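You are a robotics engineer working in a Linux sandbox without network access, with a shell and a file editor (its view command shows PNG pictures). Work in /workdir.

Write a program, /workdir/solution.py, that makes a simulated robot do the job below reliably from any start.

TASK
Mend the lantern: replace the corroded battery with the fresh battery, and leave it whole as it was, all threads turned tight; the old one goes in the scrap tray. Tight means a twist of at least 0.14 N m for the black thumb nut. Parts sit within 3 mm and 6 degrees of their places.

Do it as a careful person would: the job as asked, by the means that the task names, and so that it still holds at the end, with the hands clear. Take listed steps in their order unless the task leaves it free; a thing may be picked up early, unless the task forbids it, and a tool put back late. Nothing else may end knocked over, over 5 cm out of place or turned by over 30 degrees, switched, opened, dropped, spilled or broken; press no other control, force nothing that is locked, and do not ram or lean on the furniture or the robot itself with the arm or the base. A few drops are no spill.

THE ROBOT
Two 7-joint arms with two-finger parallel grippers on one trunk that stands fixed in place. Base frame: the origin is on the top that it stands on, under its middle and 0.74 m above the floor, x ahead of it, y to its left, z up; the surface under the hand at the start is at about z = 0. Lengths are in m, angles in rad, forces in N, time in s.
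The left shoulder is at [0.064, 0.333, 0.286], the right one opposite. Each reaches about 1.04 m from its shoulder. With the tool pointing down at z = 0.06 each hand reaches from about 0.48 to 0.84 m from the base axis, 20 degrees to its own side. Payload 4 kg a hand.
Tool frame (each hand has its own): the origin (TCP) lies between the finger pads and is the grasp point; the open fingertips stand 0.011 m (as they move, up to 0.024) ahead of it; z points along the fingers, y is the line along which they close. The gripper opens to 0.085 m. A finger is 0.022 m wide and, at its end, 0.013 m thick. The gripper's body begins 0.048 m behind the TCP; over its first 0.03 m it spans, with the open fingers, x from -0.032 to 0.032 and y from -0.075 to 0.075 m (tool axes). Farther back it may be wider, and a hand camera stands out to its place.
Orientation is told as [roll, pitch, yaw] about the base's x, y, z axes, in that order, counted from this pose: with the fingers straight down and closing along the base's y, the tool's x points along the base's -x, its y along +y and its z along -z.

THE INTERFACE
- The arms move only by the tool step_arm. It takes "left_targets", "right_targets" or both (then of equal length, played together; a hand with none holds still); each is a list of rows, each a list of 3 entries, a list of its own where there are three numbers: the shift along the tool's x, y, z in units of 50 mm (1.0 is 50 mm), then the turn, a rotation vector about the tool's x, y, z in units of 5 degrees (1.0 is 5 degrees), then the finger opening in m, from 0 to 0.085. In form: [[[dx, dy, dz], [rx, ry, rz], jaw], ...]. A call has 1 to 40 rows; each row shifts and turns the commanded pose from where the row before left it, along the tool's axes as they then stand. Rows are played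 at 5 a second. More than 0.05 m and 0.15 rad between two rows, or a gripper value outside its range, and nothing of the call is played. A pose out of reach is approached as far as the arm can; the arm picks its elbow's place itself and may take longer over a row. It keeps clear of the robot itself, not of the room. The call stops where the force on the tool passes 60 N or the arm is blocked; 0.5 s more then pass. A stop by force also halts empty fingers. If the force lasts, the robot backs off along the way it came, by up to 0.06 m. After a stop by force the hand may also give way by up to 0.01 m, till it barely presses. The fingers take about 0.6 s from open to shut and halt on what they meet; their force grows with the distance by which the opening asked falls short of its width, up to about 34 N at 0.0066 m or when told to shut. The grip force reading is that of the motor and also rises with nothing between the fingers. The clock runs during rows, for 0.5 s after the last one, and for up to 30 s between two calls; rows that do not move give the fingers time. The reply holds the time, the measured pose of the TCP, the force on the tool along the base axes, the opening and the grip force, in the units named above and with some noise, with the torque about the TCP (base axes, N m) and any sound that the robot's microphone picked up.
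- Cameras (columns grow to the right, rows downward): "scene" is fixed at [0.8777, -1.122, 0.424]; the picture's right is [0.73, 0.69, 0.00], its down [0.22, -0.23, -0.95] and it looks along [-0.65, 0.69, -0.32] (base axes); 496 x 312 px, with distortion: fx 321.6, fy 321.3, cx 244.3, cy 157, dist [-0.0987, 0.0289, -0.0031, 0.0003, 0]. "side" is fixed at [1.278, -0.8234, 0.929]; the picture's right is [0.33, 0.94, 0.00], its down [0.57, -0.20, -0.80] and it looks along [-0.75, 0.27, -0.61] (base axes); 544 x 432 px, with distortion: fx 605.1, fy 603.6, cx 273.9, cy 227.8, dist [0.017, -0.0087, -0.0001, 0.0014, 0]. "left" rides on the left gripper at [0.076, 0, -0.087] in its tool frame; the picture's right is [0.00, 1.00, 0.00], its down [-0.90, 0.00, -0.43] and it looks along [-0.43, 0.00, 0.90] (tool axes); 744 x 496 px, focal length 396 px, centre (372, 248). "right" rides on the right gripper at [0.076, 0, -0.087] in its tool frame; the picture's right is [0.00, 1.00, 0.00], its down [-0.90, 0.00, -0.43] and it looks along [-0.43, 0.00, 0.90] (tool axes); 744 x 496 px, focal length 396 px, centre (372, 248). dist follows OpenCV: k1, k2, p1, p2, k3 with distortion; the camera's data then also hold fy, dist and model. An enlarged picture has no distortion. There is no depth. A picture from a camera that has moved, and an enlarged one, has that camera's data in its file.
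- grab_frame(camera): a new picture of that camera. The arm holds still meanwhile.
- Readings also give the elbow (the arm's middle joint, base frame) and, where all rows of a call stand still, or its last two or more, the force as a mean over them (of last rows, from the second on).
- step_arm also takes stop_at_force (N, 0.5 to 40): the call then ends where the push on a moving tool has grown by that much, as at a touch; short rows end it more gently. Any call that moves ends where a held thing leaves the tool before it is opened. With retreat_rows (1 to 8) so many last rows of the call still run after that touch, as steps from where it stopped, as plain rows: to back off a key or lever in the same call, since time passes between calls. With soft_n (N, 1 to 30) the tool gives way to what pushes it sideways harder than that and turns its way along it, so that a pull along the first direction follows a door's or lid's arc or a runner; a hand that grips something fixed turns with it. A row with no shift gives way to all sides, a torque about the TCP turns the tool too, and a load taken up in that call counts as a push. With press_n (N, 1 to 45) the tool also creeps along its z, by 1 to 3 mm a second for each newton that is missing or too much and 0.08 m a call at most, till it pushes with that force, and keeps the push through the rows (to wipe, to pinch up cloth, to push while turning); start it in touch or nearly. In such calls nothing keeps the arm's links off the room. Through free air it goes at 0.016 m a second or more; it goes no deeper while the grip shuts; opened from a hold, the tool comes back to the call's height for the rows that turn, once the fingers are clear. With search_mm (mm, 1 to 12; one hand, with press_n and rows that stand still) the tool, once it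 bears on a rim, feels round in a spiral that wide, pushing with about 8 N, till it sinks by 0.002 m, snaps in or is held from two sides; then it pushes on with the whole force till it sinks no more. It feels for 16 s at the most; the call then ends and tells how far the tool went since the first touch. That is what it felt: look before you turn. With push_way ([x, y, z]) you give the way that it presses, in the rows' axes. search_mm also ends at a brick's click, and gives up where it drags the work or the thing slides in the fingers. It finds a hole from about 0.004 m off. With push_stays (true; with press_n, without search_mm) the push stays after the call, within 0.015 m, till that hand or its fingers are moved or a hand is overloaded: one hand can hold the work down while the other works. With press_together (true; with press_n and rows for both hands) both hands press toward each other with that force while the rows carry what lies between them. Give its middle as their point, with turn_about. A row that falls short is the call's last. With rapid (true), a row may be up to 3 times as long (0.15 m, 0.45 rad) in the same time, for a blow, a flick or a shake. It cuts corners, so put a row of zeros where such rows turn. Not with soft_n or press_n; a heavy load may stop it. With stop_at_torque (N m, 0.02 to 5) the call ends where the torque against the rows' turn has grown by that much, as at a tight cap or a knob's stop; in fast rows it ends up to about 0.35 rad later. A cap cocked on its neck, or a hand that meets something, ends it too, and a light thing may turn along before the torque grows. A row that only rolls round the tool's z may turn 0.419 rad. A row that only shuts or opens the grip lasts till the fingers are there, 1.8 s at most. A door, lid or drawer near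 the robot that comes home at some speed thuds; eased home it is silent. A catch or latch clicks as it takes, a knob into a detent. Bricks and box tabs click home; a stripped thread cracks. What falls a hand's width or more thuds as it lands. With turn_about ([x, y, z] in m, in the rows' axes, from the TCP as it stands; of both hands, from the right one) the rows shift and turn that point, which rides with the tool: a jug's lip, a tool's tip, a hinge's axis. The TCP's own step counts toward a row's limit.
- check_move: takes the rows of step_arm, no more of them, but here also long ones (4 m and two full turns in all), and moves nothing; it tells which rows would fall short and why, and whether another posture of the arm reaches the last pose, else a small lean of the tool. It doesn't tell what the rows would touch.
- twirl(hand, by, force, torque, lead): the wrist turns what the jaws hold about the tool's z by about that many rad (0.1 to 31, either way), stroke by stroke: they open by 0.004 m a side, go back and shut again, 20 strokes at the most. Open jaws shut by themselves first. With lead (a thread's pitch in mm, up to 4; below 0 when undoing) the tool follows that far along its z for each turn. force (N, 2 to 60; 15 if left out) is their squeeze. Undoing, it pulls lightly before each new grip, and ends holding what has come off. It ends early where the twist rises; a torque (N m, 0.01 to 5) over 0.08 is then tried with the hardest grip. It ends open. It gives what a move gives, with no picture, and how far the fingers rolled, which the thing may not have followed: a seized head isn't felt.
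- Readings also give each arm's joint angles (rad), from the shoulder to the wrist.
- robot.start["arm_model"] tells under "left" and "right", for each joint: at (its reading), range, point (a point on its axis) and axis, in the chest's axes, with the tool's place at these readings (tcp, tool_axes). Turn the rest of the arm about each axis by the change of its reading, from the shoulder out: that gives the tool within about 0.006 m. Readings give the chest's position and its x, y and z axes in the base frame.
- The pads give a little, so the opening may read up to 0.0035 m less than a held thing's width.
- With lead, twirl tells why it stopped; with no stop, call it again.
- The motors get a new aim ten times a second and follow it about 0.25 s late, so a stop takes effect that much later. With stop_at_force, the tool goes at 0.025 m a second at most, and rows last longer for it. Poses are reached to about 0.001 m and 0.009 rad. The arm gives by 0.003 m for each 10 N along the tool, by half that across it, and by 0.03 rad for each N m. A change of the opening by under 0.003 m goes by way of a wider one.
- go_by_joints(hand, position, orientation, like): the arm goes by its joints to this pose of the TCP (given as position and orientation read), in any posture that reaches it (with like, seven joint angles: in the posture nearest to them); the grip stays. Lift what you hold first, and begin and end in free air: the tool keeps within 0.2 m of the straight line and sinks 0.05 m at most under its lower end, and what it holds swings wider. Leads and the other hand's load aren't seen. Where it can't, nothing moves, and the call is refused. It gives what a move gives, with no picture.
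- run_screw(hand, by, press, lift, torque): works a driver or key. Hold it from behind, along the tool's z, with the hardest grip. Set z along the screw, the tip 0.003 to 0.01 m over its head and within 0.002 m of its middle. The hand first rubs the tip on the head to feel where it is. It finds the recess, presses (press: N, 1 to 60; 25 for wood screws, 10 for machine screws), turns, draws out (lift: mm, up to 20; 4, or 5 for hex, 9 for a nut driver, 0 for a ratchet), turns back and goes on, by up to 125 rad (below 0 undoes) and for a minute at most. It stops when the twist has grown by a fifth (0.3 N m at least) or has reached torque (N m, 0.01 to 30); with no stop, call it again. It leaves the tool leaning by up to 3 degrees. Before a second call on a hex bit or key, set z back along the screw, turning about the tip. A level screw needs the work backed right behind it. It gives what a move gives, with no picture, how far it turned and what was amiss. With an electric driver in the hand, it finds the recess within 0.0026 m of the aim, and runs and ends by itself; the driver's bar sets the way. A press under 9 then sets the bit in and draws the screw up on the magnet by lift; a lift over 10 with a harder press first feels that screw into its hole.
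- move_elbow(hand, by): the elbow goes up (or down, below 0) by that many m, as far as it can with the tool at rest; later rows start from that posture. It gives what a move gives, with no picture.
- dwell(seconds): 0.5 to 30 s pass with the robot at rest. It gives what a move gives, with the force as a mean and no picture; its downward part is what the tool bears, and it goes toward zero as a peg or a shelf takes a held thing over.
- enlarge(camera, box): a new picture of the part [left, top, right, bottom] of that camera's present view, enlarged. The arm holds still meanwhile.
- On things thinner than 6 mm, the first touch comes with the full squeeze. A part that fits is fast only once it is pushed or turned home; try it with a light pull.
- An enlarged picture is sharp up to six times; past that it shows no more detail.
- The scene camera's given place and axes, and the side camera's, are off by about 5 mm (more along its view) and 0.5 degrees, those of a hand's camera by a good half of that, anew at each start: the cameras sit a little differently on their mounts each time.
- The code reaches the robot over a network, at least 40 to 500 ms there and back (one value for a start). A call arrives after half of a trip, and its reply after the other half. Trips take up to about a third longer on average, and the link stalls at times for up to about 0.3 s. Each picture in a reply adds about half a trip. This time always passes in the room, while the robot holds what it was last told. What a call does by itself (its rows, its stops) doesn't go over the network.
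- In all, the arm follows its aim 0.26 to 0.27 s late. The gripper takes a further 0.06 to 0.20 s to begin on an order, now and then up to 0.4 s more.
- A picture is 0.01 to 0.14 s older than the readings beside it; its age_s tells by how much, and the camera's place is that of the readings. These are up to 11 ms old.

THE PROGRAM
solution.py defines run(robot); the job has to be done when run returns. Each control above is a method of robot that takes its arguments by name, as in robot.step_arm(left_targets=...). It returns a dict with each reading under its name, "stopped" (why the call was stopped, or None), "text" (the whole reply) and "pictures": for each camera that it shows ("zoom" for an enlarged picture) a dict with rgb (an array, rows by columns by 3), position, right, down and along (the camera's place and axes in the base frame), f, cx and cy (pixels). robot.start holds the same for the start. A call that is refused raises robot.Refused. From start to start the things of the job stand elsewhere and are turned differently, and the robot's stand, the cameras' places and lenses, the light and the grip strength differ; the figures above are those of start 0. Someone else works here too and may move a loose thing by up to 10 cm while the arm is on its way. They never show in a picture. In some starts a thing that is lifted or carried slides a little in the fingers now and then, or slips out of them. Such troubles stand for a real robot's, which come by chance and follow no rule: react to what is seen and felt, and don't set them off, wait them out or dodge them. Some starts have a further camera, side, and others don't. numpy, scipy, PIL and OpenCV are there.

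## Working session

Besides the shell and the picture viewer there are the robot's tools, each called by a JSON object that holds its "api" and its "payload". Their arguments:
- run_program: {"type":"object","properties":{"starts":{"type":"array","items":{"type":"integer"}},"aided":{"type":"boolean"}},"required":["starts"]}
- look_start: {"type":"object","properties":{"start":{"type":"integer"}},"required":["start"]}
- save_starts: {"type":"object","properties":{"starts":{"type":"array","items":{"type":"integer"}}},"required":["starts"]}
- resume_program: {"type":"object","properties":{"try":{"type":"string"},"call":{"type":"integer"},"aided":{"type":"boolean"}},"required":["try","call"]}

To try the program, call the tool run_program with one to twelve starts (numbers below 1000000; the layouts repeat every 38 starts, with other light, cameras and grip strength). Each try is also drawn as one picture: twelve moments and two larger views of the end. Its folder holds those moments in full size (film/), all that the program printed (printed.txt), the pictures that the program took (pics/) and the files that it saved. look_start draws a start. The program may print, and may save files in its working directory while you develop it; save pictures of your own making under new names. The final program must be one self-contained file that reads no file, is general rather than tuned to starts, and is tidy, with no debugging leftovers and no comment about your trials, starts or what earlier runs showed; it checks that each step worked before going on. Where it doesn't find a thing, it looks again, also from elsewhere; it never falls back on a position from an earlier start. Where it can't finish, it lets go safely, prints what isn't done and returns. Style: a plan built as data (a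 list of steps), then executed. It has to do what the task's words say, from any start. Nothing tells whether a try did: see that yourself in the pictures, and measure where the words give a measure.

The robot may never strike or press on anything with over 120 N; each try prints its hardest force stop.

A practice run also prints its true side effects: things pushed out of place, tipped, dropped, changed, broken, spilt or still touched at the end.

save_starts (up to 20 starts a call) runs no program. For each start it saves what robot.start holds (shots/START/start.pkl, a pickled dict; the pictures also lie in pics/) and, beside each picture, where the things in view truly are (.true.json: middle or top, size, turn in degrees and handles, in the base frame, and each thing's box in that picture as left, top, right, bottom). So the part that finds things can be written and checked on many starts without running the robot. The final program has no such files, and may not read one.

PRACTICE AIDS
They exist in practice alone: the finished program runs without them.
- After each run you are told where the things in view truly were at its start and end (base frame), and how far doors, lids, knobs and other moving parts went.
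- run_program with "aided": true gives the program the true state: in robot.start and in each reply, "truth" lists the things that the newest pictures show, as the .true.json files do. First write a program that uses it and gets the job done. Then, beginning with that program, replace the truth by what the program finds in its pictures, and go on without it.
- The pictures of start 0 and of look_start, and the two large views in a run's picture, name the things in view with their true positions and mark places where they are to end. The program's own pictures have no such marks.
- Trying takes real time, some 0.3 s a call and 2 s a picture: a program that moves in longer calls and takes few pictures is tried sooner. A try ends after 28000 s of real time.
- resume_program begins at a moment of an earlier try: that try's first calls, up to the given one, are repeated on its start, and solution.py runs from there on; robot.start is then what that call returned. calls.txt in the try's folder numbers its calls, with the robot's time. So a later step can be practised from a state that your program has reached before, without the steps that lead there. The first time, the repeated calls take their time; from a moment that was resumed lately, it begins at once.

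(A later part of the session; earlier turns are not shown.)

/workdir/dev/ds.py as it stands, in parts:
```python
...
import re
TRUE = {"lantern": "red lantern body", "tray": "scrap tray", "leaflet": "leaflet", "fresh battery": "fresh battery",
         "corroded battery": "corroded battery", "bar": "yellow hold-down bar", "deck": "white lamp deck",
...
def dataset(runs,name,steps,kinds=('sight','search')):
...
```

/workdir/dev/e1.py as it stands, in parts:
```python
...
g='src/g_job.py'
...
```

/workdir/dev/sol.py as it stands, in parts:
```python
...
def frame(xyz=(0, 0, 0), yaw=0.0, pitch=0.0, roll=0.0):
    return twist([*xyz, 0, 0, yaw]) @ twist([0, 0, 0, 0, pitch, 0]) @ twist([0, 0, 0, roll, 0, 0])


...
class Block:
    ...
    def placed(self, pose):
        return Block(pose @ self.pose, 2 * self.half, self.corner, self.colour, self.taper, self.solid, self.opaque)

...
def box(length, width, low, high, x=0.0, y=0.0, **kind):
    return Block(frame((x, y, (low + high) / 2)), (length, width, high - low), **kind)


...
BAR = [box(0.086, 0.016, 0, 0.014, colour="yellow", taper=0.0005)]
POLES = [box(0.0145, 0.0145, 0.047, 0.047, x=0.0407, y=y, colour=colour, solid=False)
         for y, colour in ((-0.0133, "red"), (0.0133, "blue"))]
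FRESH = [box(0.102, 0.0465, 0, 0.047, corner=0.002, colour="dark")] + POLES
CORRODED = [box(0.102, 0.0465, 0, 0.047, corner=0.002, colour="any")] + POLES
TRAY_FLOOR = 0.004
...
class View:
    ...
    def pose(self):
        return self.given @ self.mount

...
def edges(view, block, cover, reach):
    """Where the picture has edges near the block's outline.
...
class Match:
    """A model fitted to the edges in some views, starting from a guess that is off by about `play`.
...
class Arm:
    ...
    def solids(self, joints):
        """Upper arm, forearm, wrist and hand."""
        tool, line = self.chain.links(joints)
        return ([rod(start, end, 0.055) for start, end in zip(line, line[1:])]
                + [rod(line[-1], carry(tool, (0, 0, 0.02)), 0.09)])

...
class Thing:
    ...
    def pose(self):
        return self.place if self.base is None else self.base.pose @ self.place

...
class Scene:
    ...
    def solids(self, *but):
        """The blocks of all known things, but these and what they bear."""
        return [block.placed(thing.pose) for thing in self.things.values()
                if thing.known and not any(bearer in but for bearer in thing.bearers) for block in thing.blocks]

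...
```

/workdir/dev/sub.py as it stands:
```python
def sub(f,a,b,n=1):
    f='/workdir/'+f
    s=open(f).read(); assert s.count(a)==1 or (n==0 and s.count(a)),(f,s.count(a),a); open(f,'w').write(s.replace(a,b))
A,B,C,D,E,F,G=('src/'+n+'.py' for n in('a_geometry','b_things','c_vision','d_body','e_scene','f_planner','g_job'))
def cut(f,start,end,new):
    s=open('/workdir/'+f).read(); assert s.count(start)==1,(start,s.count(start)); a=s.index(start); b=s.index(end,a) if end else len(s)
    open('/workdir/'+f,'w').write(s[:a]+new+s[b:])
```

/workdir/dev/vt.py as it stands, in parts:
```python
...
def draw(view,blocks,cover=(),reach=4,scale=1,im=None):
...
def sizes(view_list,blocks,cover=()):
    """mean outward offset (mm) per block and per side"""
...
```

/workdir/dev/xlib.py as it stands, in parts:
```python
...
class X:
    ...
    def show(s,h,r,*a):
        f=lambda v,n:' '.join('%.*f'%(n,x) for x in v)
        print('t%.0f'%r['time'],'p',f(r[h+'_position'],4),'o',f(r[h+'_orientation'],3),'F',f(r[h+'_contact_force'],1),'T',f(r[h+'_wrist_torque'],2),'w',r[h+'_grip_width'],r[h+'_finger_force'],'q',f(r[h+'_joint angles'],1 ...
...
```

View /workdir/pics/t.png

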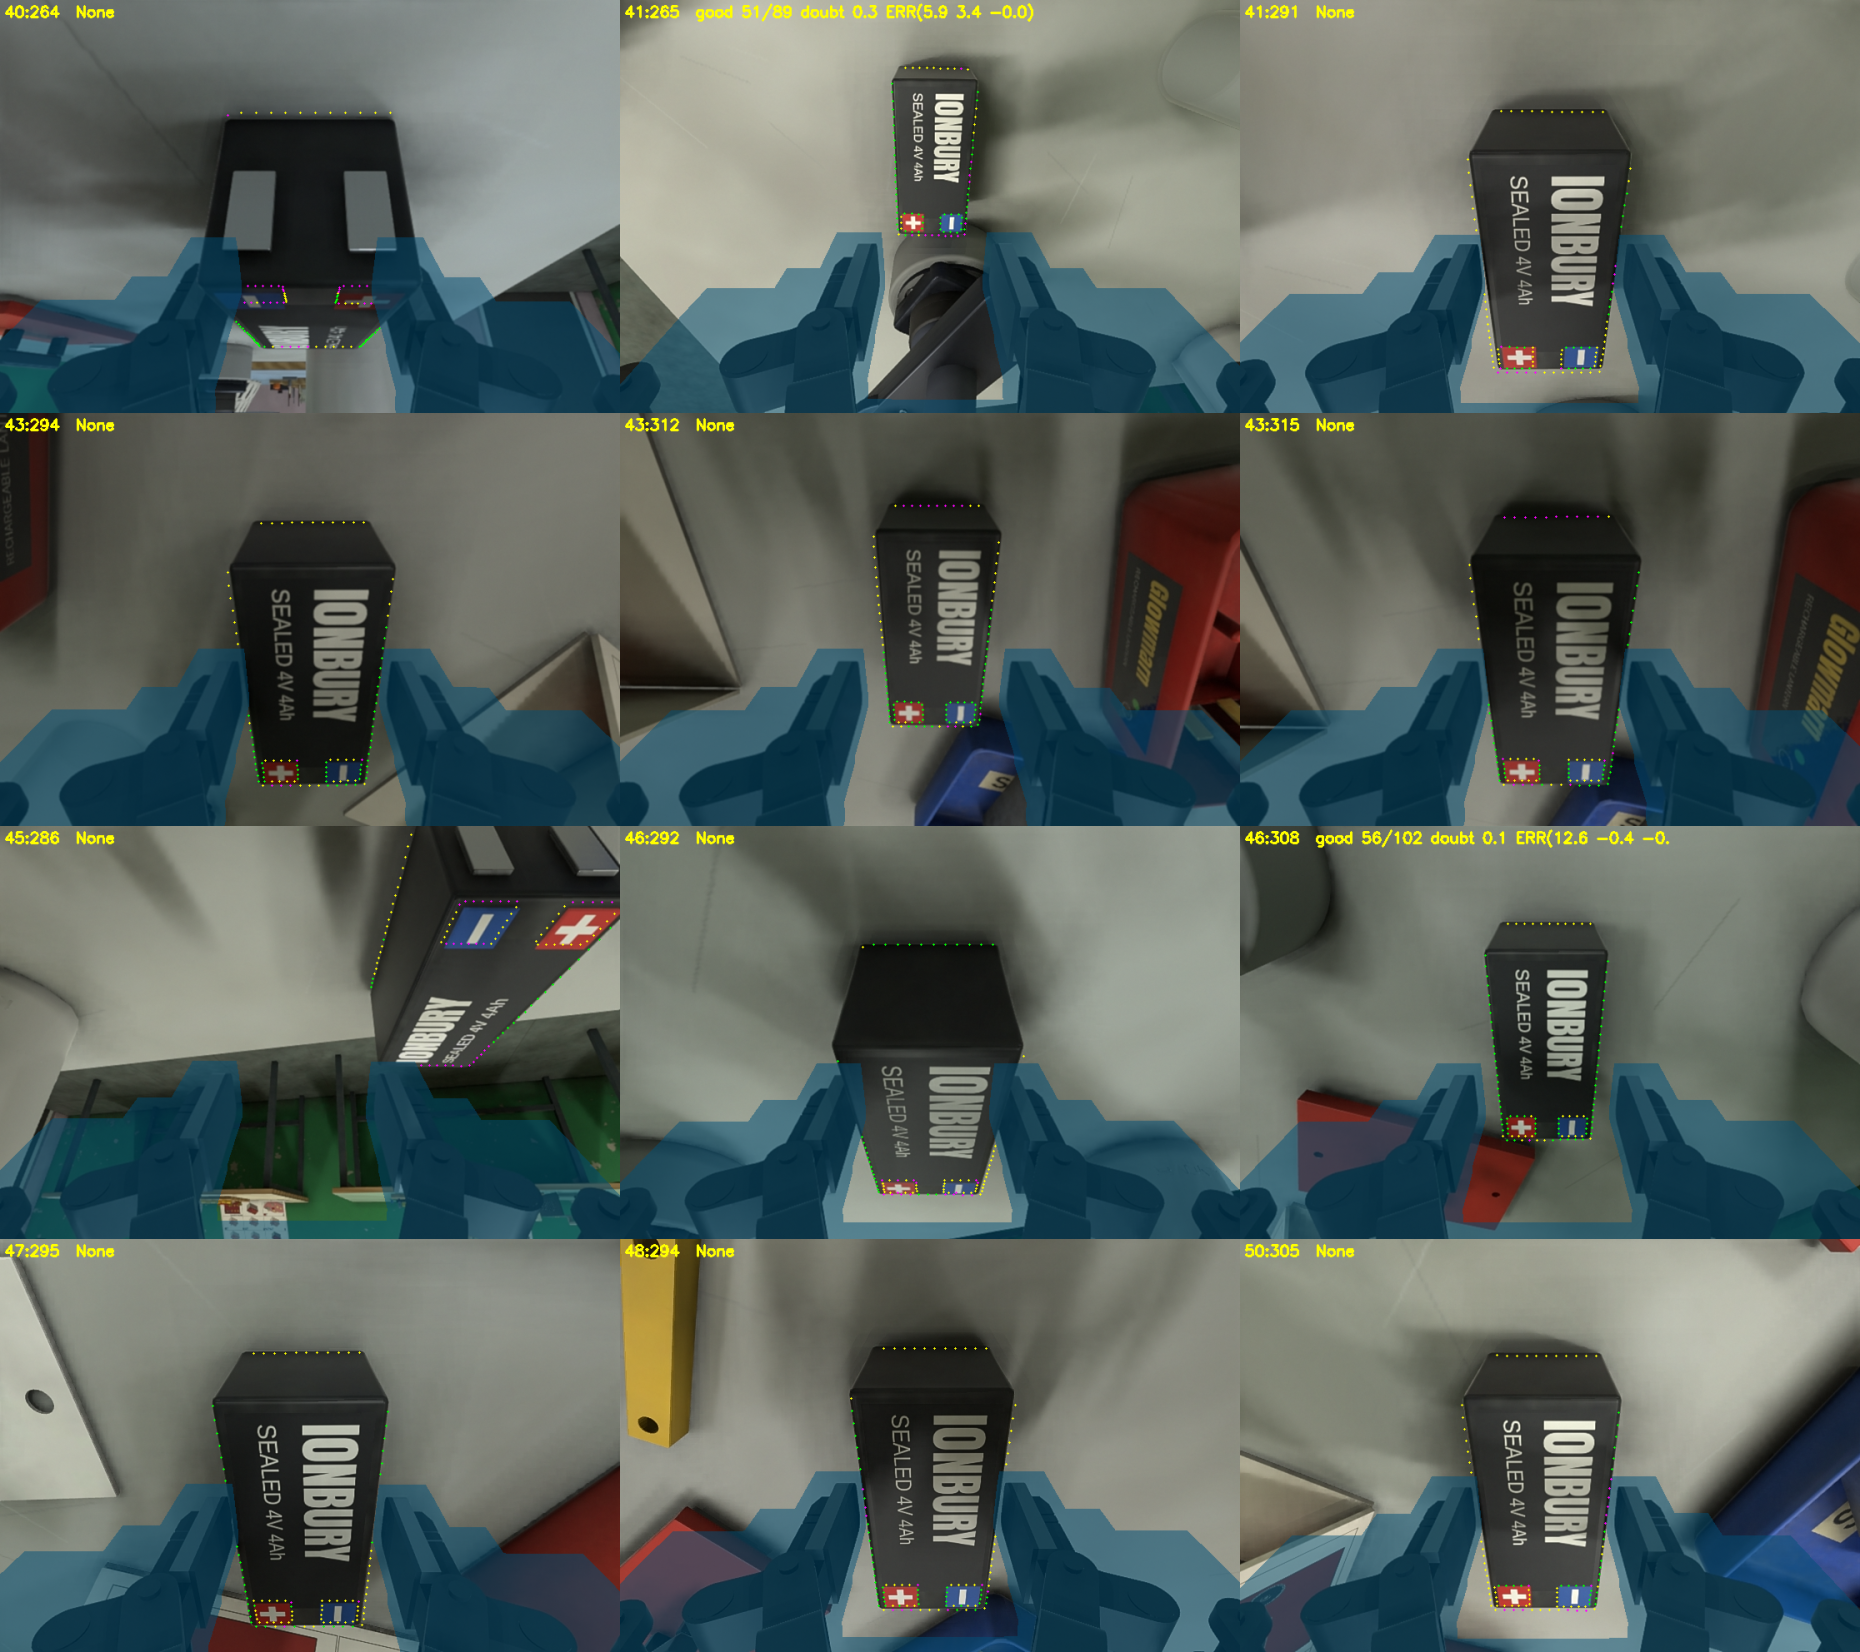

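```bash
cd /workdir/dev; cat > t1.py <<'E'
from ds import *
ims=[]; R=[]
for e in dataset(['028'],'fresh battery',[12]):
    if e['true'][2,3]>0.002: continue
    j=e['j']; t=j.things['fresh battery']; cover=j.scene.solids(t)
    m=Match(FRESH,e['true'],[e['v']],cover); B=[b.placed(m.pose) for b in FRESH]
    o=[]
    for b in B:
        p,off,pull=edges(e['v'],b,B+cover,3); o.append('%d/%d/%d'%((np.abs(off)<1.5).sum(),np.isfinite(off).sum(),len(off)))
    print(e['tag'],'%.2f'%m.share,o,'dist %.2f'%np.linalg.norm(e['v'].eye-m.pose[:3,3]),fmt(m.pose,e['true']))
    if m.share<0.8:
        im=draw(e['v'],B,cover); cv2.putText(im,e['tag'],(5,20),0,0.6,(255,255,0),2); ims.append(im); sizes([e['v']],B,cover)
print(len(ims)); show(ims[:6],2,w=744)
E
python t1.py
```

```text
39:287 0.91 ['56/56/64', '14/14/14', '14/14/14'] dist 0.25 d(-0.3 0.2 0.0 mm, -0.0 0.0 0.1 deg)
39:290 0.98 ['70/70/72', '22/22/22', '22/22/22'] dist 0.19 d(-0.9 0.0 -0.0 mm, 0.0 0.0 0.1 deg)
39:292 1.00 ['63/63/63', '28/28/28', '28/28/28'] dist 0.16 d(-1.0 -0.1 -0.0 mm, 0.0 0.0 0.1 deg)
40:258 0.95 ['60/60/60', '13/13/18', '13/13/13'] dist 0.21 d(-0.4 0.2 -0.0 mm, -0.0 -0.0 0.2 deg)
40:261 0.93 ['63/72/72', '27/27/27', '27/27/27'] dist 0.17 d(-1.5 0.3 -0.0 mm, 0.0 -0.0 0.0 deg)
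40:264 0.54 ['43/47/52', '0/5/20', '7/18/21'] dist 0.14 d(-2.4 0.4 -0.0 mm, -0.0 -0.0 0.6 deg)
   block 0 dark +xB 0.02(11) -xT 4.44(7) +yT -0.06(15) -yT -0.06(13)
   block 1 red +xB -3.31(3) -xT 4.21(3) +yB -0.91(7)
   block 2 blue +xT -3.03(2) +xB -2.93(3) -xT 4.02(4) -xB 3.86(3) -yB -0.01(6)
40:272 0.98 ['59/60/60', '13/13/14', '13/13/13'] dist 0.21 d(-1.1 -0.0 -0.0 mm, 0.0 -0.0 0.1 deg)
40:276 1.00 ['70/70/70', '16/16/16', '16/16/16'] dist 0.23 d(-0.9 0.0 -0.0 mm, -0.0 0.0 0.2 deg)
40:279 0.93 ['64/72/72', '24/24/24', '24/24/24'] dist 0.18 d(-1.0 0.1 -0.0 mm, 0.0 -0.0 0.1 deg)
40:281 0.87 ['40/52/52', '23/24/24', '24/24/25'] dist 0.14 d(-2.5 0.1 -0.0 mm, -0.0 0.0 0.2 deg)
40:295 0.97 ['63/65/65', '14/14/15', '15/15/15'] dist 0.25 d(-0.5 -0.3 -0.0 mm, -0.0 -0.0 -0.3 deg)
40:298 0.99 ['72/72/72', '21/21/22', '22/22/22'] dist 0.18 d(-0.8 -0.1 -0.0 mm, -0.0 -0.0 -0.3 deg)
40:300 0.97 ['57/57/60', '29/29/29', '29/29/29'] dist 0.16 d(-1.2 -0.4 -0.0 mm, 0.0 -0.0 -0.3 deg)
41:265 0.75 ['48/50/64', '6/12/12', '8/12/12'] dist 0.25 d(-1.3 0.2 -0.0 mm, -0.0 0.0 0.7 deg)
   block 0 dark +xT 0.13(3) -xB 0.50(8) +yT -0.27(16) -yT -0.07(21) diagT -0.18(3)
   block 1 red +xT 1.10(3) -xB -1.06(3) +yT 0.10(3) -yB -0.31(3)
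   block 2 blue +xT 0.99(3) -xB -1.17(3) +yT -0.05(3) -yB 0.04(3)
41:268 0.86 ['26/37/37', '22/22/22', '22/22/22'] dist 0.17 d(0.2 -0.5 -0.0 mm, 0.0 0.0 0.7 deg)
41:285 0.88 ['61/61/64', '12/12/12', '11/12/12'] dist 0.25 d(-0.7 0.5 -0.0 mm, 0.0 -0.0 0.8 deg)
41:288 0.83 ['54/72/72', '9/16/16', '8/16/16'] dist 0.19 d(-1.8 0.7 -0.0 mm, -0.0 -0.0 0.8 deg)
41:291 0.76 ['14/57/60', '7/17/18', '9/17/18'] dist 0.16 d(-1.7 0.7 -0.0 mm, 0.0 -0.0 0.7 deg)
   block 0 dark +xT -0.92(8) -xB -0.68(11) +yT -0.43(18) -yT -0.61(18) diagT -0.71(2)
   block 1 red +xT 1.89(2) +xB 2.01(2) -xT -1.27(2) -xB -1.29(2) +yB 0.16(3) -yT -0.54(3) -yB -0.50(2)
   block 2 blue +xT 2.07(2) +xB 2.11(2) -xT -1.37(2) -xB -1.36(2) +yB -0.25(3) -yT -0.03(3) -yB 0.00(2)
41:310 0.91 ['57/58/64', '13/13/14', '14/14/14'] dist 0.25 d(-1.3 0.0 -0.0 mm, -0.0 -0.0 0.3 deg)
41:313 0.93 ['66/66/72', '21/21/22', '21/21/22'] dist 0.19 d(-1.5 0.1 -0.0 mm, 0.0 -0.0 0.3 deg)
41:315 0.94 ['56/59/64', '28/28/28', '29/29/29'] dist 0.16 d(-2.1 0.2 -0.0 mm, -0.0 -0.0 0.5 deg)
42:297 0.97 ['63/65/65', '14/14/15', '14/14/14'] dist 0.25 d(-0.9 0.2 -0.0 mm, -0.0 -0.0 -0.1 deg)
42:300 0.91 ['60/72/72', '21/21/22', '22/22/22'] dist 0.19 d(-0.6 0.3 -0.0 mm, 0.0 -0.0 -0.2 deg)
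42:303 0.95 ['54/60/60', '29/29/29', '28/28/28'] dist 0.16 d(-0.6 0.6 -0.0 mm, 0.0 -0.0 -0.0 deg)
43:288 0.85 ['62/62/64', '6/12/12', '6/12/12'] dist 0.25 d(-0.9 0.2 -0.0 mm, -0.0 0.0 -0.4 deg)
43:291 0.82 ['69/69/72', '8/16/16', '8/16/16'] dist 0.18 d(-1.0 0.3 -0.0 mm, 0.0 0.0 -0.4 deg)
43:294 0.76 ['59/62/65', '8/16/18', '10/17/18'] dist 0.16 d(-0.8 0.2 -0.0 mm, 0.0 0.0 -0.3 deg)
   block 0 dark +xT -0.10(8) -xB -0.02(11) +yT -0.15(24) -yT -0.29(17) diagT -0.21(2)
   block 1 red +xT 2.66(2) +xB 2.79(2) -xT -1.91(2) -xB -1.92(2) +yB 0.09(3) -yT -0.03(3)
   block 2 blue +xT 2.99(2) +xB 3.08(2) -xT -2.05(2) -xB -2.07(2) +yB -0.01(3) -yT -0.00(3) -yB -0.02(2)
43:309 0.83 ['55/55/65', '10/12/12', '9/12/12'] dist 0.25 d(-1.2 0.6 0.0 mm, 0.0 0.0 -0.4 deg)
43:312 0.79 ['50/58/72', '16/16/16', '16/16/16'] dist 0.19 d(0.7 0.5 -0.0 mm, 0.0 -0.0 -0.4 deg)
   block 0 dark +xT -1.61(9) -xB 1.98(3) +yT -0.08(22) -yT -0.07(24) diagT -0.29(2)
   block 1 red +xT 0.55(3) -xB 0.03(3) +yT 0.13(2) +yB 0.09(2) -yT -0.10(2) -yB -0.05(2)
   block 2 blue +xT 0.05(3) -xB -0.04(3) +yT -0.07(2) +yB -0.04(2) -yT 0.05(2) -yB 0.10(2)
43:315 0.71 ['33/42/60', '18/18/18', '18/18/18'] dist 0.16 d(1.4 0.1 -0.0 mm, 0.0 -0.0 -0.2 deg)
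   block 0 dark +xT -2.21(7) +yT -0.09(16) -yT -0.13(18) diagT -0.46(2)
   block 1 red +xT 0.33(2) +xB 0.60(2) -xT 0.29(2) -xB 0.25(2) +yB 0.00(4) -yT 0.03(4)
   block 2 blue +xT 0.29(2) +xB 0.07(2) -xT -0.09(2) -xB 0.10(2) +yB -0.10(4) -yT 0.08(4)
44:300 0.99 ['65/65/65', '14/14/15', '15/15/15'] dist 0.25 d(-0.3 -0.2 -0.0 mm, -0.0 -0.0 0.0 deg)
44:303 0.99 ['72/72/72', '21/21/22', '22/22/22'] dist 0.19 d(-0.6 -0.2 -0.0 mm, -0.0 -0.0 0.1 deg)
44:305 1.00 ['59/59/59', '29/29/29', '29/29/29'] dist 0.16 d(-0.9 0.1 -0.0 mm, -0.0 -0.0 0.1 deg)
45:283 0.99 ['60/60/60', '17/17/18', '18/18/18'] dist 0.22 d(-0.4 -0.4 -0.0 mm, -0.0 -0.0 -0.5 deg)
45:286 0.68 ['20/40/52', '22/22/22', '27/27/27'] dist 0.17 d(-1.9 -1.0 0.0 mm, 0.0 -0.0 -0.5 deg)
   block 0 dark +yB 0.23(23) -yT -1.21(17)
   block 1 red +xT 0.04(2) +xB 0.10(3) -xT -0.13(3) -xB -0.24(3) +yT -0.04(3) +yB -0.06(3) -yT -0.08(3) -yB -0.06(2)
   block 2 blue +xB -0.14(7) -xB 0.05(7) +yT -0.10(7) -yB 0.02(6)
45:292 0.96 ['46/46/46', '4/4/5', '4/4/5'] dist 0.22 d(-0.9 0.2 -0.0 mm, -0.0 -0.0 0.2 deg)
45:296 0.93 ['57/58/62', '13/13/14', '14/14/14'] dist 0.26 d(-1.4 0.1 0.0 mm, 0.0 -0.0 0.1 deg)
45:299 0.96 ['67/67/72', '21/21/21', '21/21/21'] dist 0.19 d(-1.7 0.0 -0.0 mm, -0.0 -0.0 0.1 deg)
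45:301 1.00 ['64/64/64', '28/28/28', '27/27/27'] dist 0.16 d(-2.2 0.0 -0.0 mm, -0.0 -0.0 0.2 deg)
46:287 0.89 ['67/67/67', '7/11/12', '7/12/12'] dist 0.24 d(-1.2 -0.3 -0.0 mm, 0.0 0.0 -0.1 deg)
46:290 0.78 ['67/67/72', '7/12/15', '6/14/15'] dist 0.18 d(-1.0 -0.3 -0.0 mm, -0.0 0.0 0.0 deg)
   block 0 dark +xT -0.55(6) -xB -0.02(11) +yT -0.15(24) -yT -0.21(24)
   block 1 red +xB 2.10(4) -xT -1.67(2) +yT -0.02(2) -yB -0.17(2)
   block 2 blue +xB 2.69(4) -xT -1.95(4) +yT -0.08(2) -yB 0.09(2)
46:292 0.60 ['38/44/51', '6/12/17', '7/15/17'] dist 0.15 d(-0.2 -0.8 -0.0 mm, 0.0 0.0 0.1 deg)
   block 0 dark +xT -0.71(4) -xB -0.01(11) +yT -0.26(13) -yT -0.48(14)
   block 1 red +xT 2.20(2) -xB -2.37(2) +yB -0.07(2) -yT -0.06(2)
   block 2 blue +xT 2.83(2) -xB -3.07(4) +yB 0.06(2) -yT -0.03(2) -yB -0.09(2)
46:305 0.90 ['63/63/63', '7/12/12', '8/12/12'] dist 0.25 d(-1.0 0.1 -0.0 mm, 0.0 0.0 -0.0 deg)
46:308 0.80 ['67/70/72', '8/16/16', '8/16/16'] dist 0.19 d(-0.8 -0.2 -0.0 mm, 0.0 0.0 -0.1 deg)
   block 0 dark +xT 0.06(10) -xB -0.00(11) +yT -0.07(24) -yT -0.12(24) diagT 0.01(2)
   block 1 red +xT 1.88(4) -xB -1.58(4) +yT 0.13(2) +yB 0.13(2) -yT -0.07(2) -yB -0.08(2)
   block 2 blue +xT 3.17(4) -xB -1.82(4) +yT -0.05(2) +yB -0.13(2) -yT 0.12(2) -yB 0.13(2)
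46:310 0.75 ['54/56/59', '8/16/18', '9/17/18'] dist 0.16 d(-0.7 -0.5 -0.0 mm, -0.0 0.0 -0.1 deg)
   block 0 dark +xT -0.36(8) -xB -0.02(11) +yT -0.16(17) -yT -0.29(18) diagT -0.19(2)
   block 1 red +xT 1.39(4) -xB -1.90(4) +yT 0.19(2) +yB 0.16(2) -yT -0.17(2) -yB -0.17(2)
   block 2 blue +xT 2.73(4) -xB -1.77(4) +yT -0.03(2) +yB -0.05(2) -yT -0.06(3) -yB 0.06(2)
47:289 0.86 ['64/64/66', '7/12/12', '6/12/12'] dist 0.24 d(-0.9 -0.1 -0.0 mm, -0.0 0.0 -0.3 deg)
47:292 0.83 ['70/71/72', '8/16/16', '8/16/16'] dist 0.18 d(-0.7 -0.3 -0.0 mm, -0.0 0.0 -0.4 deg)
47:295 0.72 ['58/63/65', '8/17/19', '8/18/19'] dist 0.15 d(-0.7 -0.4 -0.0 mm, -0.0 0.0 -0.4 deg)
   block 0 dark +xT -0.24(10) -xB -0.00(11) +yT -0.08(24) -yT -0.40(17) diagT -0.35(2)
   block 1 red +xT 2.54(2) +xB 2.89(3) -xB -2.22(3) +yB 0.07(3) -yT -0.15(2) -yB -0.15(2)
   block 2 blue +xT 2.84(2) +xB 2.85(3) -xT -2.12(2) -xB -2.09(3) +yB -0.09(3) -yT -0.02(2) -yB 0.00(2)
48:289 0.81 ['59/59/64', '6/12/12', '7/12/12'] dist 0.25 d(-1.4 -0.5 0.0 mm, -0.0 0.0 0.0 deg)
48:292 0.84 ['72/72/72', '8/16/16', '9/16/16'] dist 0.19 d(-1.2 -0.6 -0.0 mm, -0.0 0.0 0.1 deg)
48:294 0.69 ['49/56/61', '8/16/18', '8/16/18'] dist 0.16 d(-1.0 -0.2 -0.0 mm, 0.0 0.0 -0.0 deg)
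   block 0 dark +xT -0.14(7) -xB -0.01(11) +yT -0.32(16) -yT -0.09(20) diagT 0.04(2)
   block 1 red +xT 2.50(3) -xB -2.03(3) +yB -0.01(3) -yT -0.11(4)
   block 2 blue +xT 2.08(3) -xB -1.93(3) +yB -0.27(3) -yT 0.07(4)
50:300 0.86 ['64/64/64', '6/12/12', '6/12/12'] dist 0.25 d(-1.2 0.6 -0.0 mm, -0.0 -0.0 -0.1 deg)
50:303 0.82 ['69/69/72', '8/16/16', '8/16/16'] dist 0.19 d(-1.1 0.5 -0.0 mm, 0.0 0.0 0.2 deg)
50:305 0.66 ['46/53/60', '8/16/18', '9/17/18'] dist 0.16 d(-1.2 0.5 -0.0 mm, 0.0 0.0 0.2 deg)
   block 0 dark +xT -0.62(4) -xB 0.00(11) +yT -0.10(19) -yT -0.43(17) diagT -0.47(2)
   block 1 red +xT 2.55(2) +xB 2.29(2) -xT -1.57(2) -xB -1.56(2) +yB 0.10(3) -yT -0.17(4)
   block 2 blue +xT 2.44(2) +xB 2.52(2) -xT -1.62(2) -xB -1.64(2) +yB -0.21(3) -yT 0.04(4)
76:283 0.81 ['48/52/65', '14/14/15', '15/15/15'] dist 0.25 d(-0.8 0.4 0.0 mm, -0.0 0.0 0.0 deg)
76:286 0.91 ['41/48/49', '18/18/19', '18/18/18'] dist 0.21 d(-1.8 0.5 0.0 mm, -0.0 -0.0 0.5 deg)
76:292 0.97 ['48/49/49', '12/12/13', '13/13/13'] dist 0.27 d(-1.3 0.4 -0.0 mm, 0.0 -0.0 0.6 deg)
76:294 0.98 ['41/42/42', '12/12/12', '12/12/12'] dist 0.28 d(-1.2 0.5 -0.0 mm, 0.0 -0.0 0.4 deg)
76:296 0.86 ['28/35/35', '12/12/12', '12/12/12'] dist 0.30 d(-0.4 1.4 -0.0 mm, -0.0 0.0 0.4 deg)
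76:302 0.93 ['58/60/65', '14/14/15', '15/15/15'] dist 0.25 d(-0.8 0.1 -0.0 mm, -0.0 -0.0 0.4 deg)
76:305 0.97 ['70/70/72', '21/21/22', '22/22/22'] dist 0.19 d(-0.9 -0.2 -0.0 mm, -0.0 -0.0 0.5 deg)
76:307 1.00 ['60/60/60', '29/29/29', '29/29/29'] dist 0.16 d(-1.2 -0.3 -0.0 mm, 0.0 -0.0 0.5 deg)
14
```

View /workdir/pics/t.png

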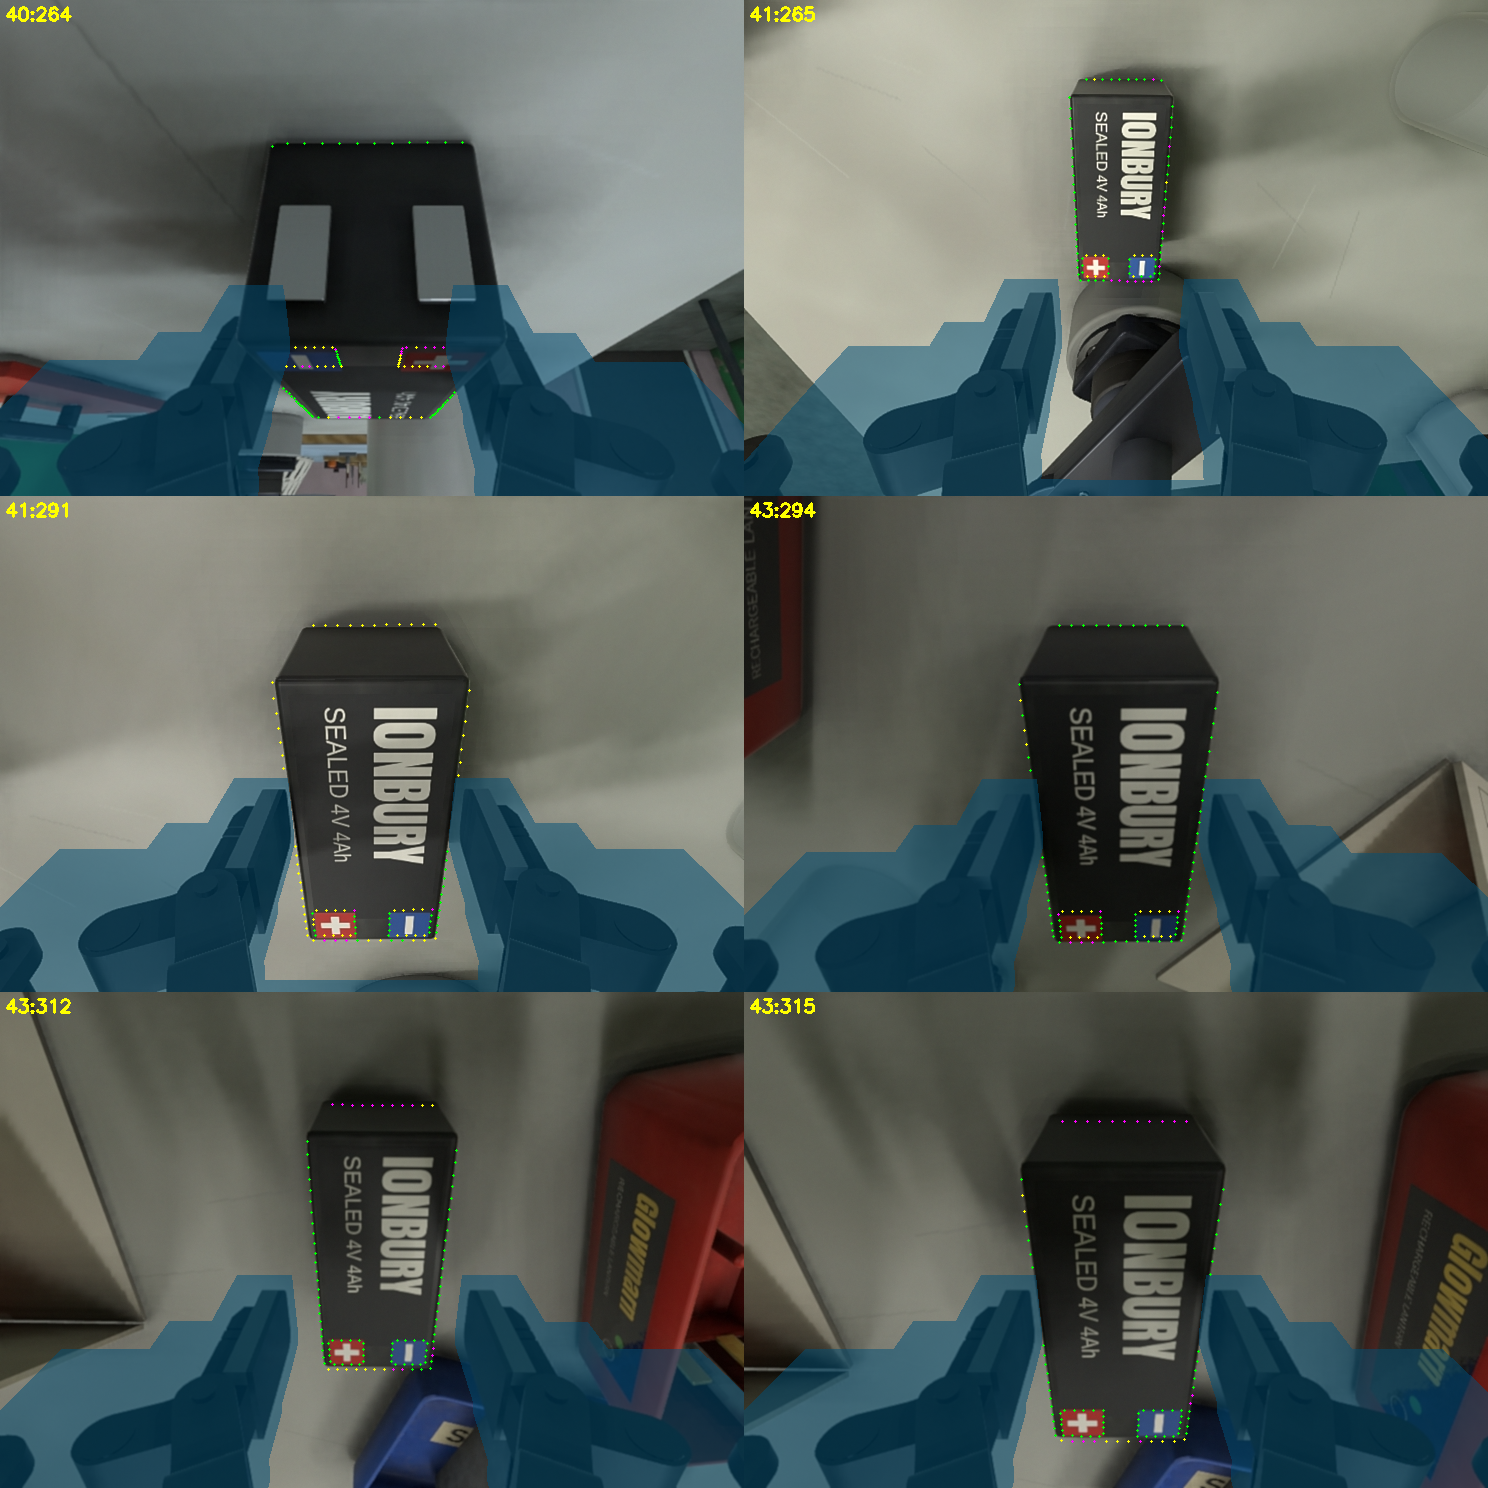

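```bash
cd /workdir/dev; cat > t1.py <<'E'
from ds import *
E_=[e for e in dataset(['028'],'fresh battery',[12]) if e['true'][2,3]<0.002]
for e in E_: e['cover']=e['j'].scene.solids(e['j'].things['fresh battery']); e['p']=e['true']@frame((-0.0012,0,0))
def model(L,W,H,lx,lz,ly,ls,taper=0):
    return [box(L,W,0,H,corner=0.002,colour='dark',taper=taper)]+[box(ls,ls,lz,lz,x=lx,y=y,colour=c,solid=False) for y,c in((-ly,'red'),(ly,'blue'))]
def resid(x):
    out=[]
    for e in E_:
        M=model(*x); m=Match(M,e['p'],[e['v']],e['cover'],reaches=(6,4,3)); out.append(m.share)
    return np.array(out)
x=np.array([0.102,0.0465,0.047,0.0407,0.047,0.0133,0.0145,0.0]); best=resid(x).mean(); print(best)
for it in range(2):
  for k in (4,3,2,0,1,6,5,7):
    for d in (1,-1):
        while True:
            y=x.copy(); y[k]+=d*(0.0004 if it==0 else 0.0002)
            if k==2 and y[2]>y[4]: y[4]=y[2]
            s=resid(y).mean()
            if s>best+0.0005: x,best=y,s
            else: break
    print(k,np.round(x*1000,1),round(best,3),flush=True)
print(np.sort(resid(x))[:15])
E
timeout 560 python t1.py
```

```text
0.8747344883170574
4 [102.   46.5  47.   40.7  48.2  13.3  14.5   0. ] 0.914
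3 [102.   46.5  47.   41.1  48.2  13.3  14.5   0. ] 0.919
2 [102.   46.5  46.6  41.1  48.2  13.3  14.5   0. ] 0.924
0 [102.4  46.5  46.6  41.1  48.2  13.3  14.5   0. ] 0.928
1 [102.4  46.5  46.6  41.1  48.2  13.3  14.5   0. ] 0.928
6 [102.4  46.5  46.6  41.1  48.2  13.3  14.1   0. ] 0.933
5 [102.4  46.5  46.6  41.1  48.2  12.9  14.1   0. ] 0.942
7 [102.4  46.5  46.6  41.1  48.2  12.9  14.1   0. ] 0.942
4 [102.4  46.5  46.6  41.1  48.   12.9  14.1   0. ] 0.943
3 [102.4  46.5  46.6  41.1  48.   12.9  14.1   0. ] 0.943
2 [102.4  46.5  46.6  41.1  48.   12.9  14.1   0. ] 0.943
0 [102.6  46.5  46.6  41.1  48.   12.9  14.1   0. ] 0.944
1 [102.6  46.5  46.6  41.1  48.   12.9  14.1   0. ] 0.944
6 [102.6  46.5  46.6  41.1  48.   12.9  14.1   0. ] 0.944
5 [102.6  46.5  46.6  41.1  48.   13.1  14.1   0. ] 0.948
7 [102.6  46.5  46.6  41.1  48.   13.1  14.1   0. ] 0.948
[0.817 0.835 0.845 0.859 0.876 0.876 0.879 0.881 0.885 0.902 0.902 0.911 0.912 0.913 0.916]
```

```bash
cd /workdir/dev; cat > t2.py <<'E'
from sub import *
sub(B,'''POLES = [box(0.0145, 0.0145, 0.047, 0.047, x=0.0407, y=y, colour=colour, solid=False)
         for y, colour in ((-0.0133, "red"), (0.0133, "blue"))]
FRESH = [box(0.102, 0.0465, 0, 0.047, corner=0.002, colour="dark")] + POLES
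CORRODED = [box(0.102, 0.0465, 0, 0.047, corner=0.002, colour="any")] + POLES''','''POLES = [box(0.0141, 0.0141, 0.048, 0.048, x=0.0411, y=y, colour=colour, solid=False)
         for y, colour in ((-0.0131, "red"), (0.0131, "blue"))]
FRESH = [box(0.1025, 0.0465, 0, 0.0467, corner=0.002, colour="dark")] + POLES
CORRODED = [box(0.1025, 0.0465, 0, 0.0467, corner=0.002, colour="any")] + POLES''')
E
python t2.py; cat > stats.py <<'E'
import re,sys,glob,collections,numpy as np
D=collections.defaultdict(list)
for f in sorted(sum([glob.glob('/workdir/runs/%s_start*/log.txt'%r) for r in sys.argv[1:]],[])):
    for l in open(f):
        m=re.match(r'\s+(sight|held) (.*?) (?:True |False )?(good|BAD) (\d+)/(\d+) doubt (\S+) ERR\((\S+) (\S+) (\S+)\) (-?[\d.]+)',l)
        if m:
            D[m.group(1),m.group(2).replace('first ','').replace('second ','')].append([m.group(3)=='good',int(m.group(4)),int(m.group(4))/max(int(m.group(5)),1),np.hypot(float(m.group(7)),float(m.group(8))),float(m.group(9)),float(m.group(10))])
for k,v in sorted(D.items()):
    v=np.array(v); g=v[v[:,0]>0]
    if len(g): print('%-5s %-17s n%4d bad %2d hits %s share %s err %s z %s turn %s'%(*k,len(v),len(v)-len(g),np.percentile(g[:,1],[0,5,50]).round(),np.percentile(g[:,2],[0,5,25,50]).round(2),np.percentile(g[:,3],[50,95,100]).round(1),np.percentile(g[:,4],[0,50,100]).round(1),np.percentile(abs(g[:,5]),[50,100]).round(1)))
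    else: print(k,len(v),'all bad')
E
python stats.py 028; cd ..; for s in 39 47 48; do grep -B9 -A4 "insert>feel_round" runs/028_start$s/log.txt | grep -v settle | cut -c1-200; echo; done
```

```text
held  bar               n  64 bad  0 hits [41. 42. 45.] share [0.89 0.91 0.98 1.  ] err [0.4 0.9 1. ] z [-3.7  0.2  4.5] turn [0.2 0.7]
held  corroded battery  n  24 bad  0 hits [61. 62. 96.] share [0.69 0.72 0.76 0.89] err [1.1 1.9 2.4] z [-0.9  0.   1.8] turn [0.2 0.7]
held  deck              n  62 bad  0 hits [36. 41. 46.] share [0.8  0.87 0.98 1.  ] err [0.4 0.9 1.3] z [-0.6  0.3  1.9] turn [0.3 0.6]
held  fresh battery     n  45 bad  0 hits [45. 52. 84.] share [0.54 0.59 0.68 0.79] err [1.1 2.  3.4] z [-1.1 -0.2  3.3] turn [0.2 0.5]
held  globe             n  60 bad  0 hits [ 92. 107. 126.] share [0.6  0.7  0.79 0.83] err [0.7 1.2 1.6] z [-0.5  0.3  1.2] turn [0. 0.]
held  hood              n  61 bad  0 hits [39. 42. 46.] share [0.73 0.76 0.83 0.84] err [0.5 0.9 1. ] z [-0.4  0.3  1.3] turn [0.3 0.6]
held  lantern           n  21 bad  0 hits [ 91.  97. 104.] share [0.71 0.73 0.81 0.88] err [0.9 1.4 1.6] z [-0.1  0.6  1.6] turn [0.2 0.8]
held  nut               n 120 bad  2 hits [16. 21. 26.] share [0.53 0.7  0.83 0.87] err [0.7 2.1 3.1] z [-4.2 -0.1  4.3] turn [0. 0.]
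sight bar               n  87 bad  0 hits [34. 35. 66.] share [0.76 0.9  0.97 1.  ] err [0.5 0.9 1. ] z [0. 0. 0.] turn [0.3 0.8]
sight corroded battery  n  48 bad  0 hits [25. 35. 64.] share [0.7  0.81 0.89 0.92] err [1.1 2.  3.1] z [0. 0. 0.] turn [0.3 0.6]
sight deck              n  87 bad  0 hits [40. 43. 56.] share [0.91 0.96 0.99 1.  ] err [0.4 0.9 1.1] z [0. 0. 0.] turn [0.3 0.6]
sight fresh battery     n  74 bad  4 hits [32. 55. 82.] share [0.6  0.7  0.82 0.91] err [1.  2.1 8. ] z [0. 0. 0.] turn [0.2 1. ]
sight globe             n  86 bad  0 hits [ 90.  98. 147.] share [0.62 0.67 0.71 0.79] err [0.5 1.1 1.6] z [0. 0. 0.] turn [0. 0.]
sight hood              n  84 bad  0 hits [82. 83. 89.] share [0.85 0.87 0.91 0.94] err [0.4 0.7 0.9] z [0. 0. 0.] turn [0.2 0.7]
sight lantern           n 628 bad  1 hits [ 40.  54. 121.] share [0.5  0.68 0.8  0.88] err [0.7 1.8 3.4] z [0. 0. 0.] turn [0.3 1.1]
sight nut               n 240 bad  1 hits [22. 24. 32.] share [0.62 0.74 0.82 0.91] err [0.6 1.1 1.4] z [0. 0. 0.] turn [0. 0.]
sight tray              n  24 bad  0 hits [56. 60. 92.] share [0.75 0.82 0.89 0.94] err [0.7 1.4 1.4] z [0. 0. 0.] turn [0.2 0.6]
       confirm good 35/40 doubt 0.1 [ 2.  -0.3  0.  -0.  -0.   2. ]
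 302 t917 step_ r put_in>bring>put>insert>press (0.2656 -0.5180 0.0978) y2.13 w0.0470 F(-0.0 0.1 -4.8)
 303 t920 step_ r put_in>bring>put>insert>press (0.2656 -0.5176 0.0875) y2.13 w0.0470 F(0.0 0.1 -4.7)
 304 t922 step_ r put_in>bring>put>insert>press (0.2662 -0.5181 0.0793) y2.13 w0.0470 F(-0.1 0.0 -4.2)
 305 t925 step_ r put_in>bring>put>insert>press (0.2662 -0.5182 0.0794) y2.13 w0.0470 F(-0.1 0.6 -1.7)
 306 t925 grab_ r put_in>bring>put>insert>sight_held>view pic68
       held fresh battery True good 58/107 doubt 0.4 ERR(-1.7 2.9 2.5) 0.4 tilt 0/2.6 in hand [ 2.3  0.1 53. ]
 307 t931 step_ r put_in>bring>put>insert>feel_round (0.2644 -0.5169 0.0617) y2.13 w0.0470 F(-0.0 0.4 -2.0) STOP stopped in row 2 (right hand): it sank and bears again, or is held from two sides; the 
 308 t934 step_ r put_in>bring>put>insert>press (0.2645 -0.5167 0.0616) y2.13 w0.0470 F(-0.4 0.4 -2.2)
 309 t935 step_ r put_in>bring>put>release>grip (0.2647 -0.5168 0.0604) y2.13 w0.0567 F(-0.2 -0.0 -0.1)
 310 t937 step_ r put_in>bring>put>release>go (0.2651 -0.5156 0.1010) y2.13 w0.0569 F(-0.6 -0.4 0.0)
 311 t941 step_ r put_in>bring>put>release>go (0.2665 -0.5175 0.2498) y2.13 w0.0569 F(0.0 0.0 0.2)
--
 348 t1021 step_ r put_in>bring>put>insert>go (0.2715 -0.4766 0.1028) y0.57 w0.0159 F(1.0 0.1 0.4)
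 349 t1021 grab_ r put_in>bring>put>insert>sight_held>view pic81
       held bar True good 44/44 doubt 0.1 ERR(-0.9 0.4 1.1) -0.3F tilt 0/1.3 in hand [27.7  0.2 24.7]
       confirm BAD 60/141 doubt 0.1 [ 0.2 -0.1  0.   0.   0.   8.3]
 351 t1025 step_ r put_in>bring>put>insert>press (0.2713 -0.4761 0.0924) y0.56 w0.0159 F(0.2 0.3 1.6)
 352 t1028 step_ r put_in>bring>put>insert>press (0.2712 -0.4763 0.0924) y0.56 w0.0159 F(0.3 0.6 3.0)
 353 t1028 grab_ r put_in>bring>put>insert>sight_held>view pic82
       held bar True good 44/44 doubt 0.1 ERR(-0.5 -0.2 1.8) 0.3F tilt 1/0.4 in hand [28.3  0.3 24.3]
 354 t1033 step_ r put_in>bring>put>insert>feel_round (0.2704 -0.4739 0.0790) y0.57 w0.0159 F(-0.1 0.1 2.9) STOP stopped in row 2 (right hand): it sank and bears again, or is held from two sides; the 
 355 t1035 step_ r put_in>bring>put>insert>press (0.2702 -0.4740 0.0787) y0.57 w0.0159 F(-0.0 0.5 2.6)
 356 t1037 step_ r put_in>bring>put>release>grip (0.2704 -0.4741 0.0777) y0.57 w0.0263 F(0.0 0.2 0.6)
 357 t1039 step_ r put_in>bring>put>release>go (0.2704 -0.4746 0.1179) y0.57 w0.0263 F(-0.1 -0.7 -0.3)
 358 t1043 step_ r put_in>bring>put>release>go (0.2689 -0.4746 0.2494) y0.57 w0.0263 F(-0.7 -0.6 -0.3)
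--
 383 t1090 step_ r put_in>bring>put>insert>press (0.2667 -0.5182 0.2145) y-1.00 w0.0238 F(0.1 -0.1 -1.0)
 384 t1092 step_ r put_in>bring>put>insert>press (0.2663 -0.5178 0.2038) y-1.00 w0.0238 F(-0.3 0.2 -0.5)
 385 t1095 step_ r put_in>bring>put>insert>press (0.2662 -0.5176 0.2035) y-1.00 w0.0238 F(-0.9 1.6 2.3)
 386 t1095 grab_ r put_in>bring>put>insert>sight_held>view pic91
       held deck True good 47/48 doubt 0.1 ERR(-0.1 -0.3 0.4) -0.3 tilt 0/0.2 in hand [ 0.3 -0.1 62.1]
 387 t1104 step_ r put_in>bring>put>insert>feel_round (0.2666 -0.5176 0.1374) y-1.01 w0.0238 F(0.1 -0.3 -0.5) | the right tool went since the first touch: [0.0004, 0.0001, -0.0659]
 388 t1106 step_ r put_in>bring>put>insert>press (0.2664 -0.5172 0.1318) y-1.01 w0.0238 F(0.1 -0.2 0.4)
 389 t1109 step_ r put_in>bring>put>insert>press (0.2664 -0.5171 0.1314) y-1.01 w0.0238 F(-0.3 0.5 2.0)
 390 t1111 step_ r put_in>bring>put>release>grip (0.2663 -0.5172 0.1304) y-1.01 w0.0435 F(-0.4 0.1 0.8)
 391 t1113 step_ r put_in>bring>put>release>go (0.2663 -0.5172 0.1695) y-1.01 w0.0435 F(0.7 0.6 0.1)
--
       confirm BAD 0/0 doubt 30.0 [0. 0. 0. 0. 0. 0.]
 442 t1227 step_ r put_in>bring>put>insert>press (0.2669 -0.5181 0.1979) y-1.00 w0.0134 F(-1.3 1.2 1.2)
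 443 t1227 grab_ r put_in>bring>put>insert>sight_held>view pic108
       held hood True good 45/53 doubt 0.1 ERR(-0.7 0.6 0.8) -0.4 tilt 0/0.2 in hand [ 0.6 -0.  45.1]
 444 t1246 step_ r put_in>bring>put>insert>feel_round (0.2681 -0.5191 0.1826) y-1.02 w0.0134 F(-0.3 0.3 3.4) | the right tool went since the first touch: [0.0006, -0.0006, -0.0001]
 445 t1248 step_ r put_in>bring>put>insert>press (0.2679 -0.5190 0.1826) y-1.00 w0.0134 F(-0.2 0.1 2.2)
 446 t1250 step_ r put_in>bring>put>release>grip (0.2678 -0.5191 0.1814) y-1.00 w0.0398 F(-0.2 -0.1 0.4)
 447 t1252 step_ r put_in>bring>put>release>go (0.2684 -0.5194 0.2221) y-1.00 w0.0398 F(0.7 -1.0 0.4)
 448 t1254 step_ r put_in>bring>put>release>go (0.2679 -0.5197 0.2825) y-1.00 w0.0398 F(0.6 0.3 -0.3)

       held deck True good 36/45 doubt 0.1 ERR(-0.2 -0.6 0.0) 0.4F tilt 0/0.3 in hand [-0.5  0.  62.6]
       confirm BAD 0/0 doubt 30.0 [0. 0. 0. 0. 0. 0.]
 371 t1040 step_ r put_in>bring>put>insert>press (0.3249 -0.3130 0.2151) y-2.55 w0.0240 F(0.2 0.1 -1.0)
 372 t1042 step_ r put_in>bring>put>insert>press (0.3250 -0.3129 0.2039) y-2.55 w0.0240 F(0.1 0.2 -1.0)
 373 t1045 step_ r put_in>bring>put>insert>press (0.3249 -0.3132 0.2023) y-2.55 w0.0240 F(-1.6 -0.8 1.3)
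 374 t1045 grab_ r put_in>bring>put>insert>sight_held>view pic84
       held deck True good 37/45 doubt 0.1 ERR(-0.0 -0.6 -0.3) -0.1F tilt 0/0.2 in hand [-0.5  0.1 62.6]
 375 t1054 step_ r put_in>bring>put>insert>feel_round (0.3240 -0.3131 0.1364) y-2.55 w0.0240 F(-0.1 -0.1 -0.8) | the right tool went since the first touch: [-0.0006, 0.0002, -0.0657]
 376 t1056 step_ r put_in>bring>put>insert>press (0.3247 -0.3131 0.1304) y-2.55 w0.0240 F(-0.1 0.1 0.3)
 377 t1059 step_ r put_in>bring>put>insert>press (0.3246 -0.3131 0.1304) y-2.55 w0.0240 F(0.7 0.1 2.0)
 378 t1060 step_ r put_in>bring>put>release>grip (0.3241 -0.3131 0.1293) y-2.55 w0.0438 F(-0.0 0.2 0.9)
 379 t1063 step_ r put_in>bring>put>release>go (0.3243 -0.3129 0.1678) y-2.55 w0.0438 F(1.2 0.5 -0.9)

 335 t1052 step_ r put_in>bring>put>insert>press (0.3001 -0.2213 0.0922) y1.68 w0.0160 F(-0.1 -0.0 0.8)
 336 t1054 step_ r put_in>bring>put>insert>press (0.3001 -0.2213 0.0922) y1.68 w0.0160 F(-0.2 -0.1 3.2)
 337 t1054 grab_ r put_in>bring>put>insert>sight_held>view pic76
       held bar True good 45/46 doubt 0.2 ERR(0.1 -0.7 0.4) 0.4F tilt 1/0.2 in hand [28.   0.1 26.4]
 338 t1059 step_ r put_in>bring>put>insert>feel_round (0.2988 -0.2206 0.0779) y1.68 w0.0160 F(-0.7 -0.2 2.6) STOP stopped in row 2 (right hand): it sank and bears again, or is held from two sides; the
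 339 t1062 step_ r put_in>bring>put>insert>press (0.2988 -0.2205 0.0778) y1.68 w0.0160 F(-0.7 -0.2 3.0)
 340 t1064 step_ r put_in>bring>put>release>grip (0.2989 -0.2205 0.0769) y1.68 w0.0264 F(0.1 -0.0 0.7)
 341 t1066 step_ r put_in>bring>put>release>go (0.2973 -0.2199 0.1171) y1.68 w0.0264 F(1.3 -0.2 -0.3)
 342 t1070 step_ r put_in>bring>put>release>go (0.2995 -0.2201 0.2503) y1.68 w0.0264 F(-0.9 0.3 -0.3)
```

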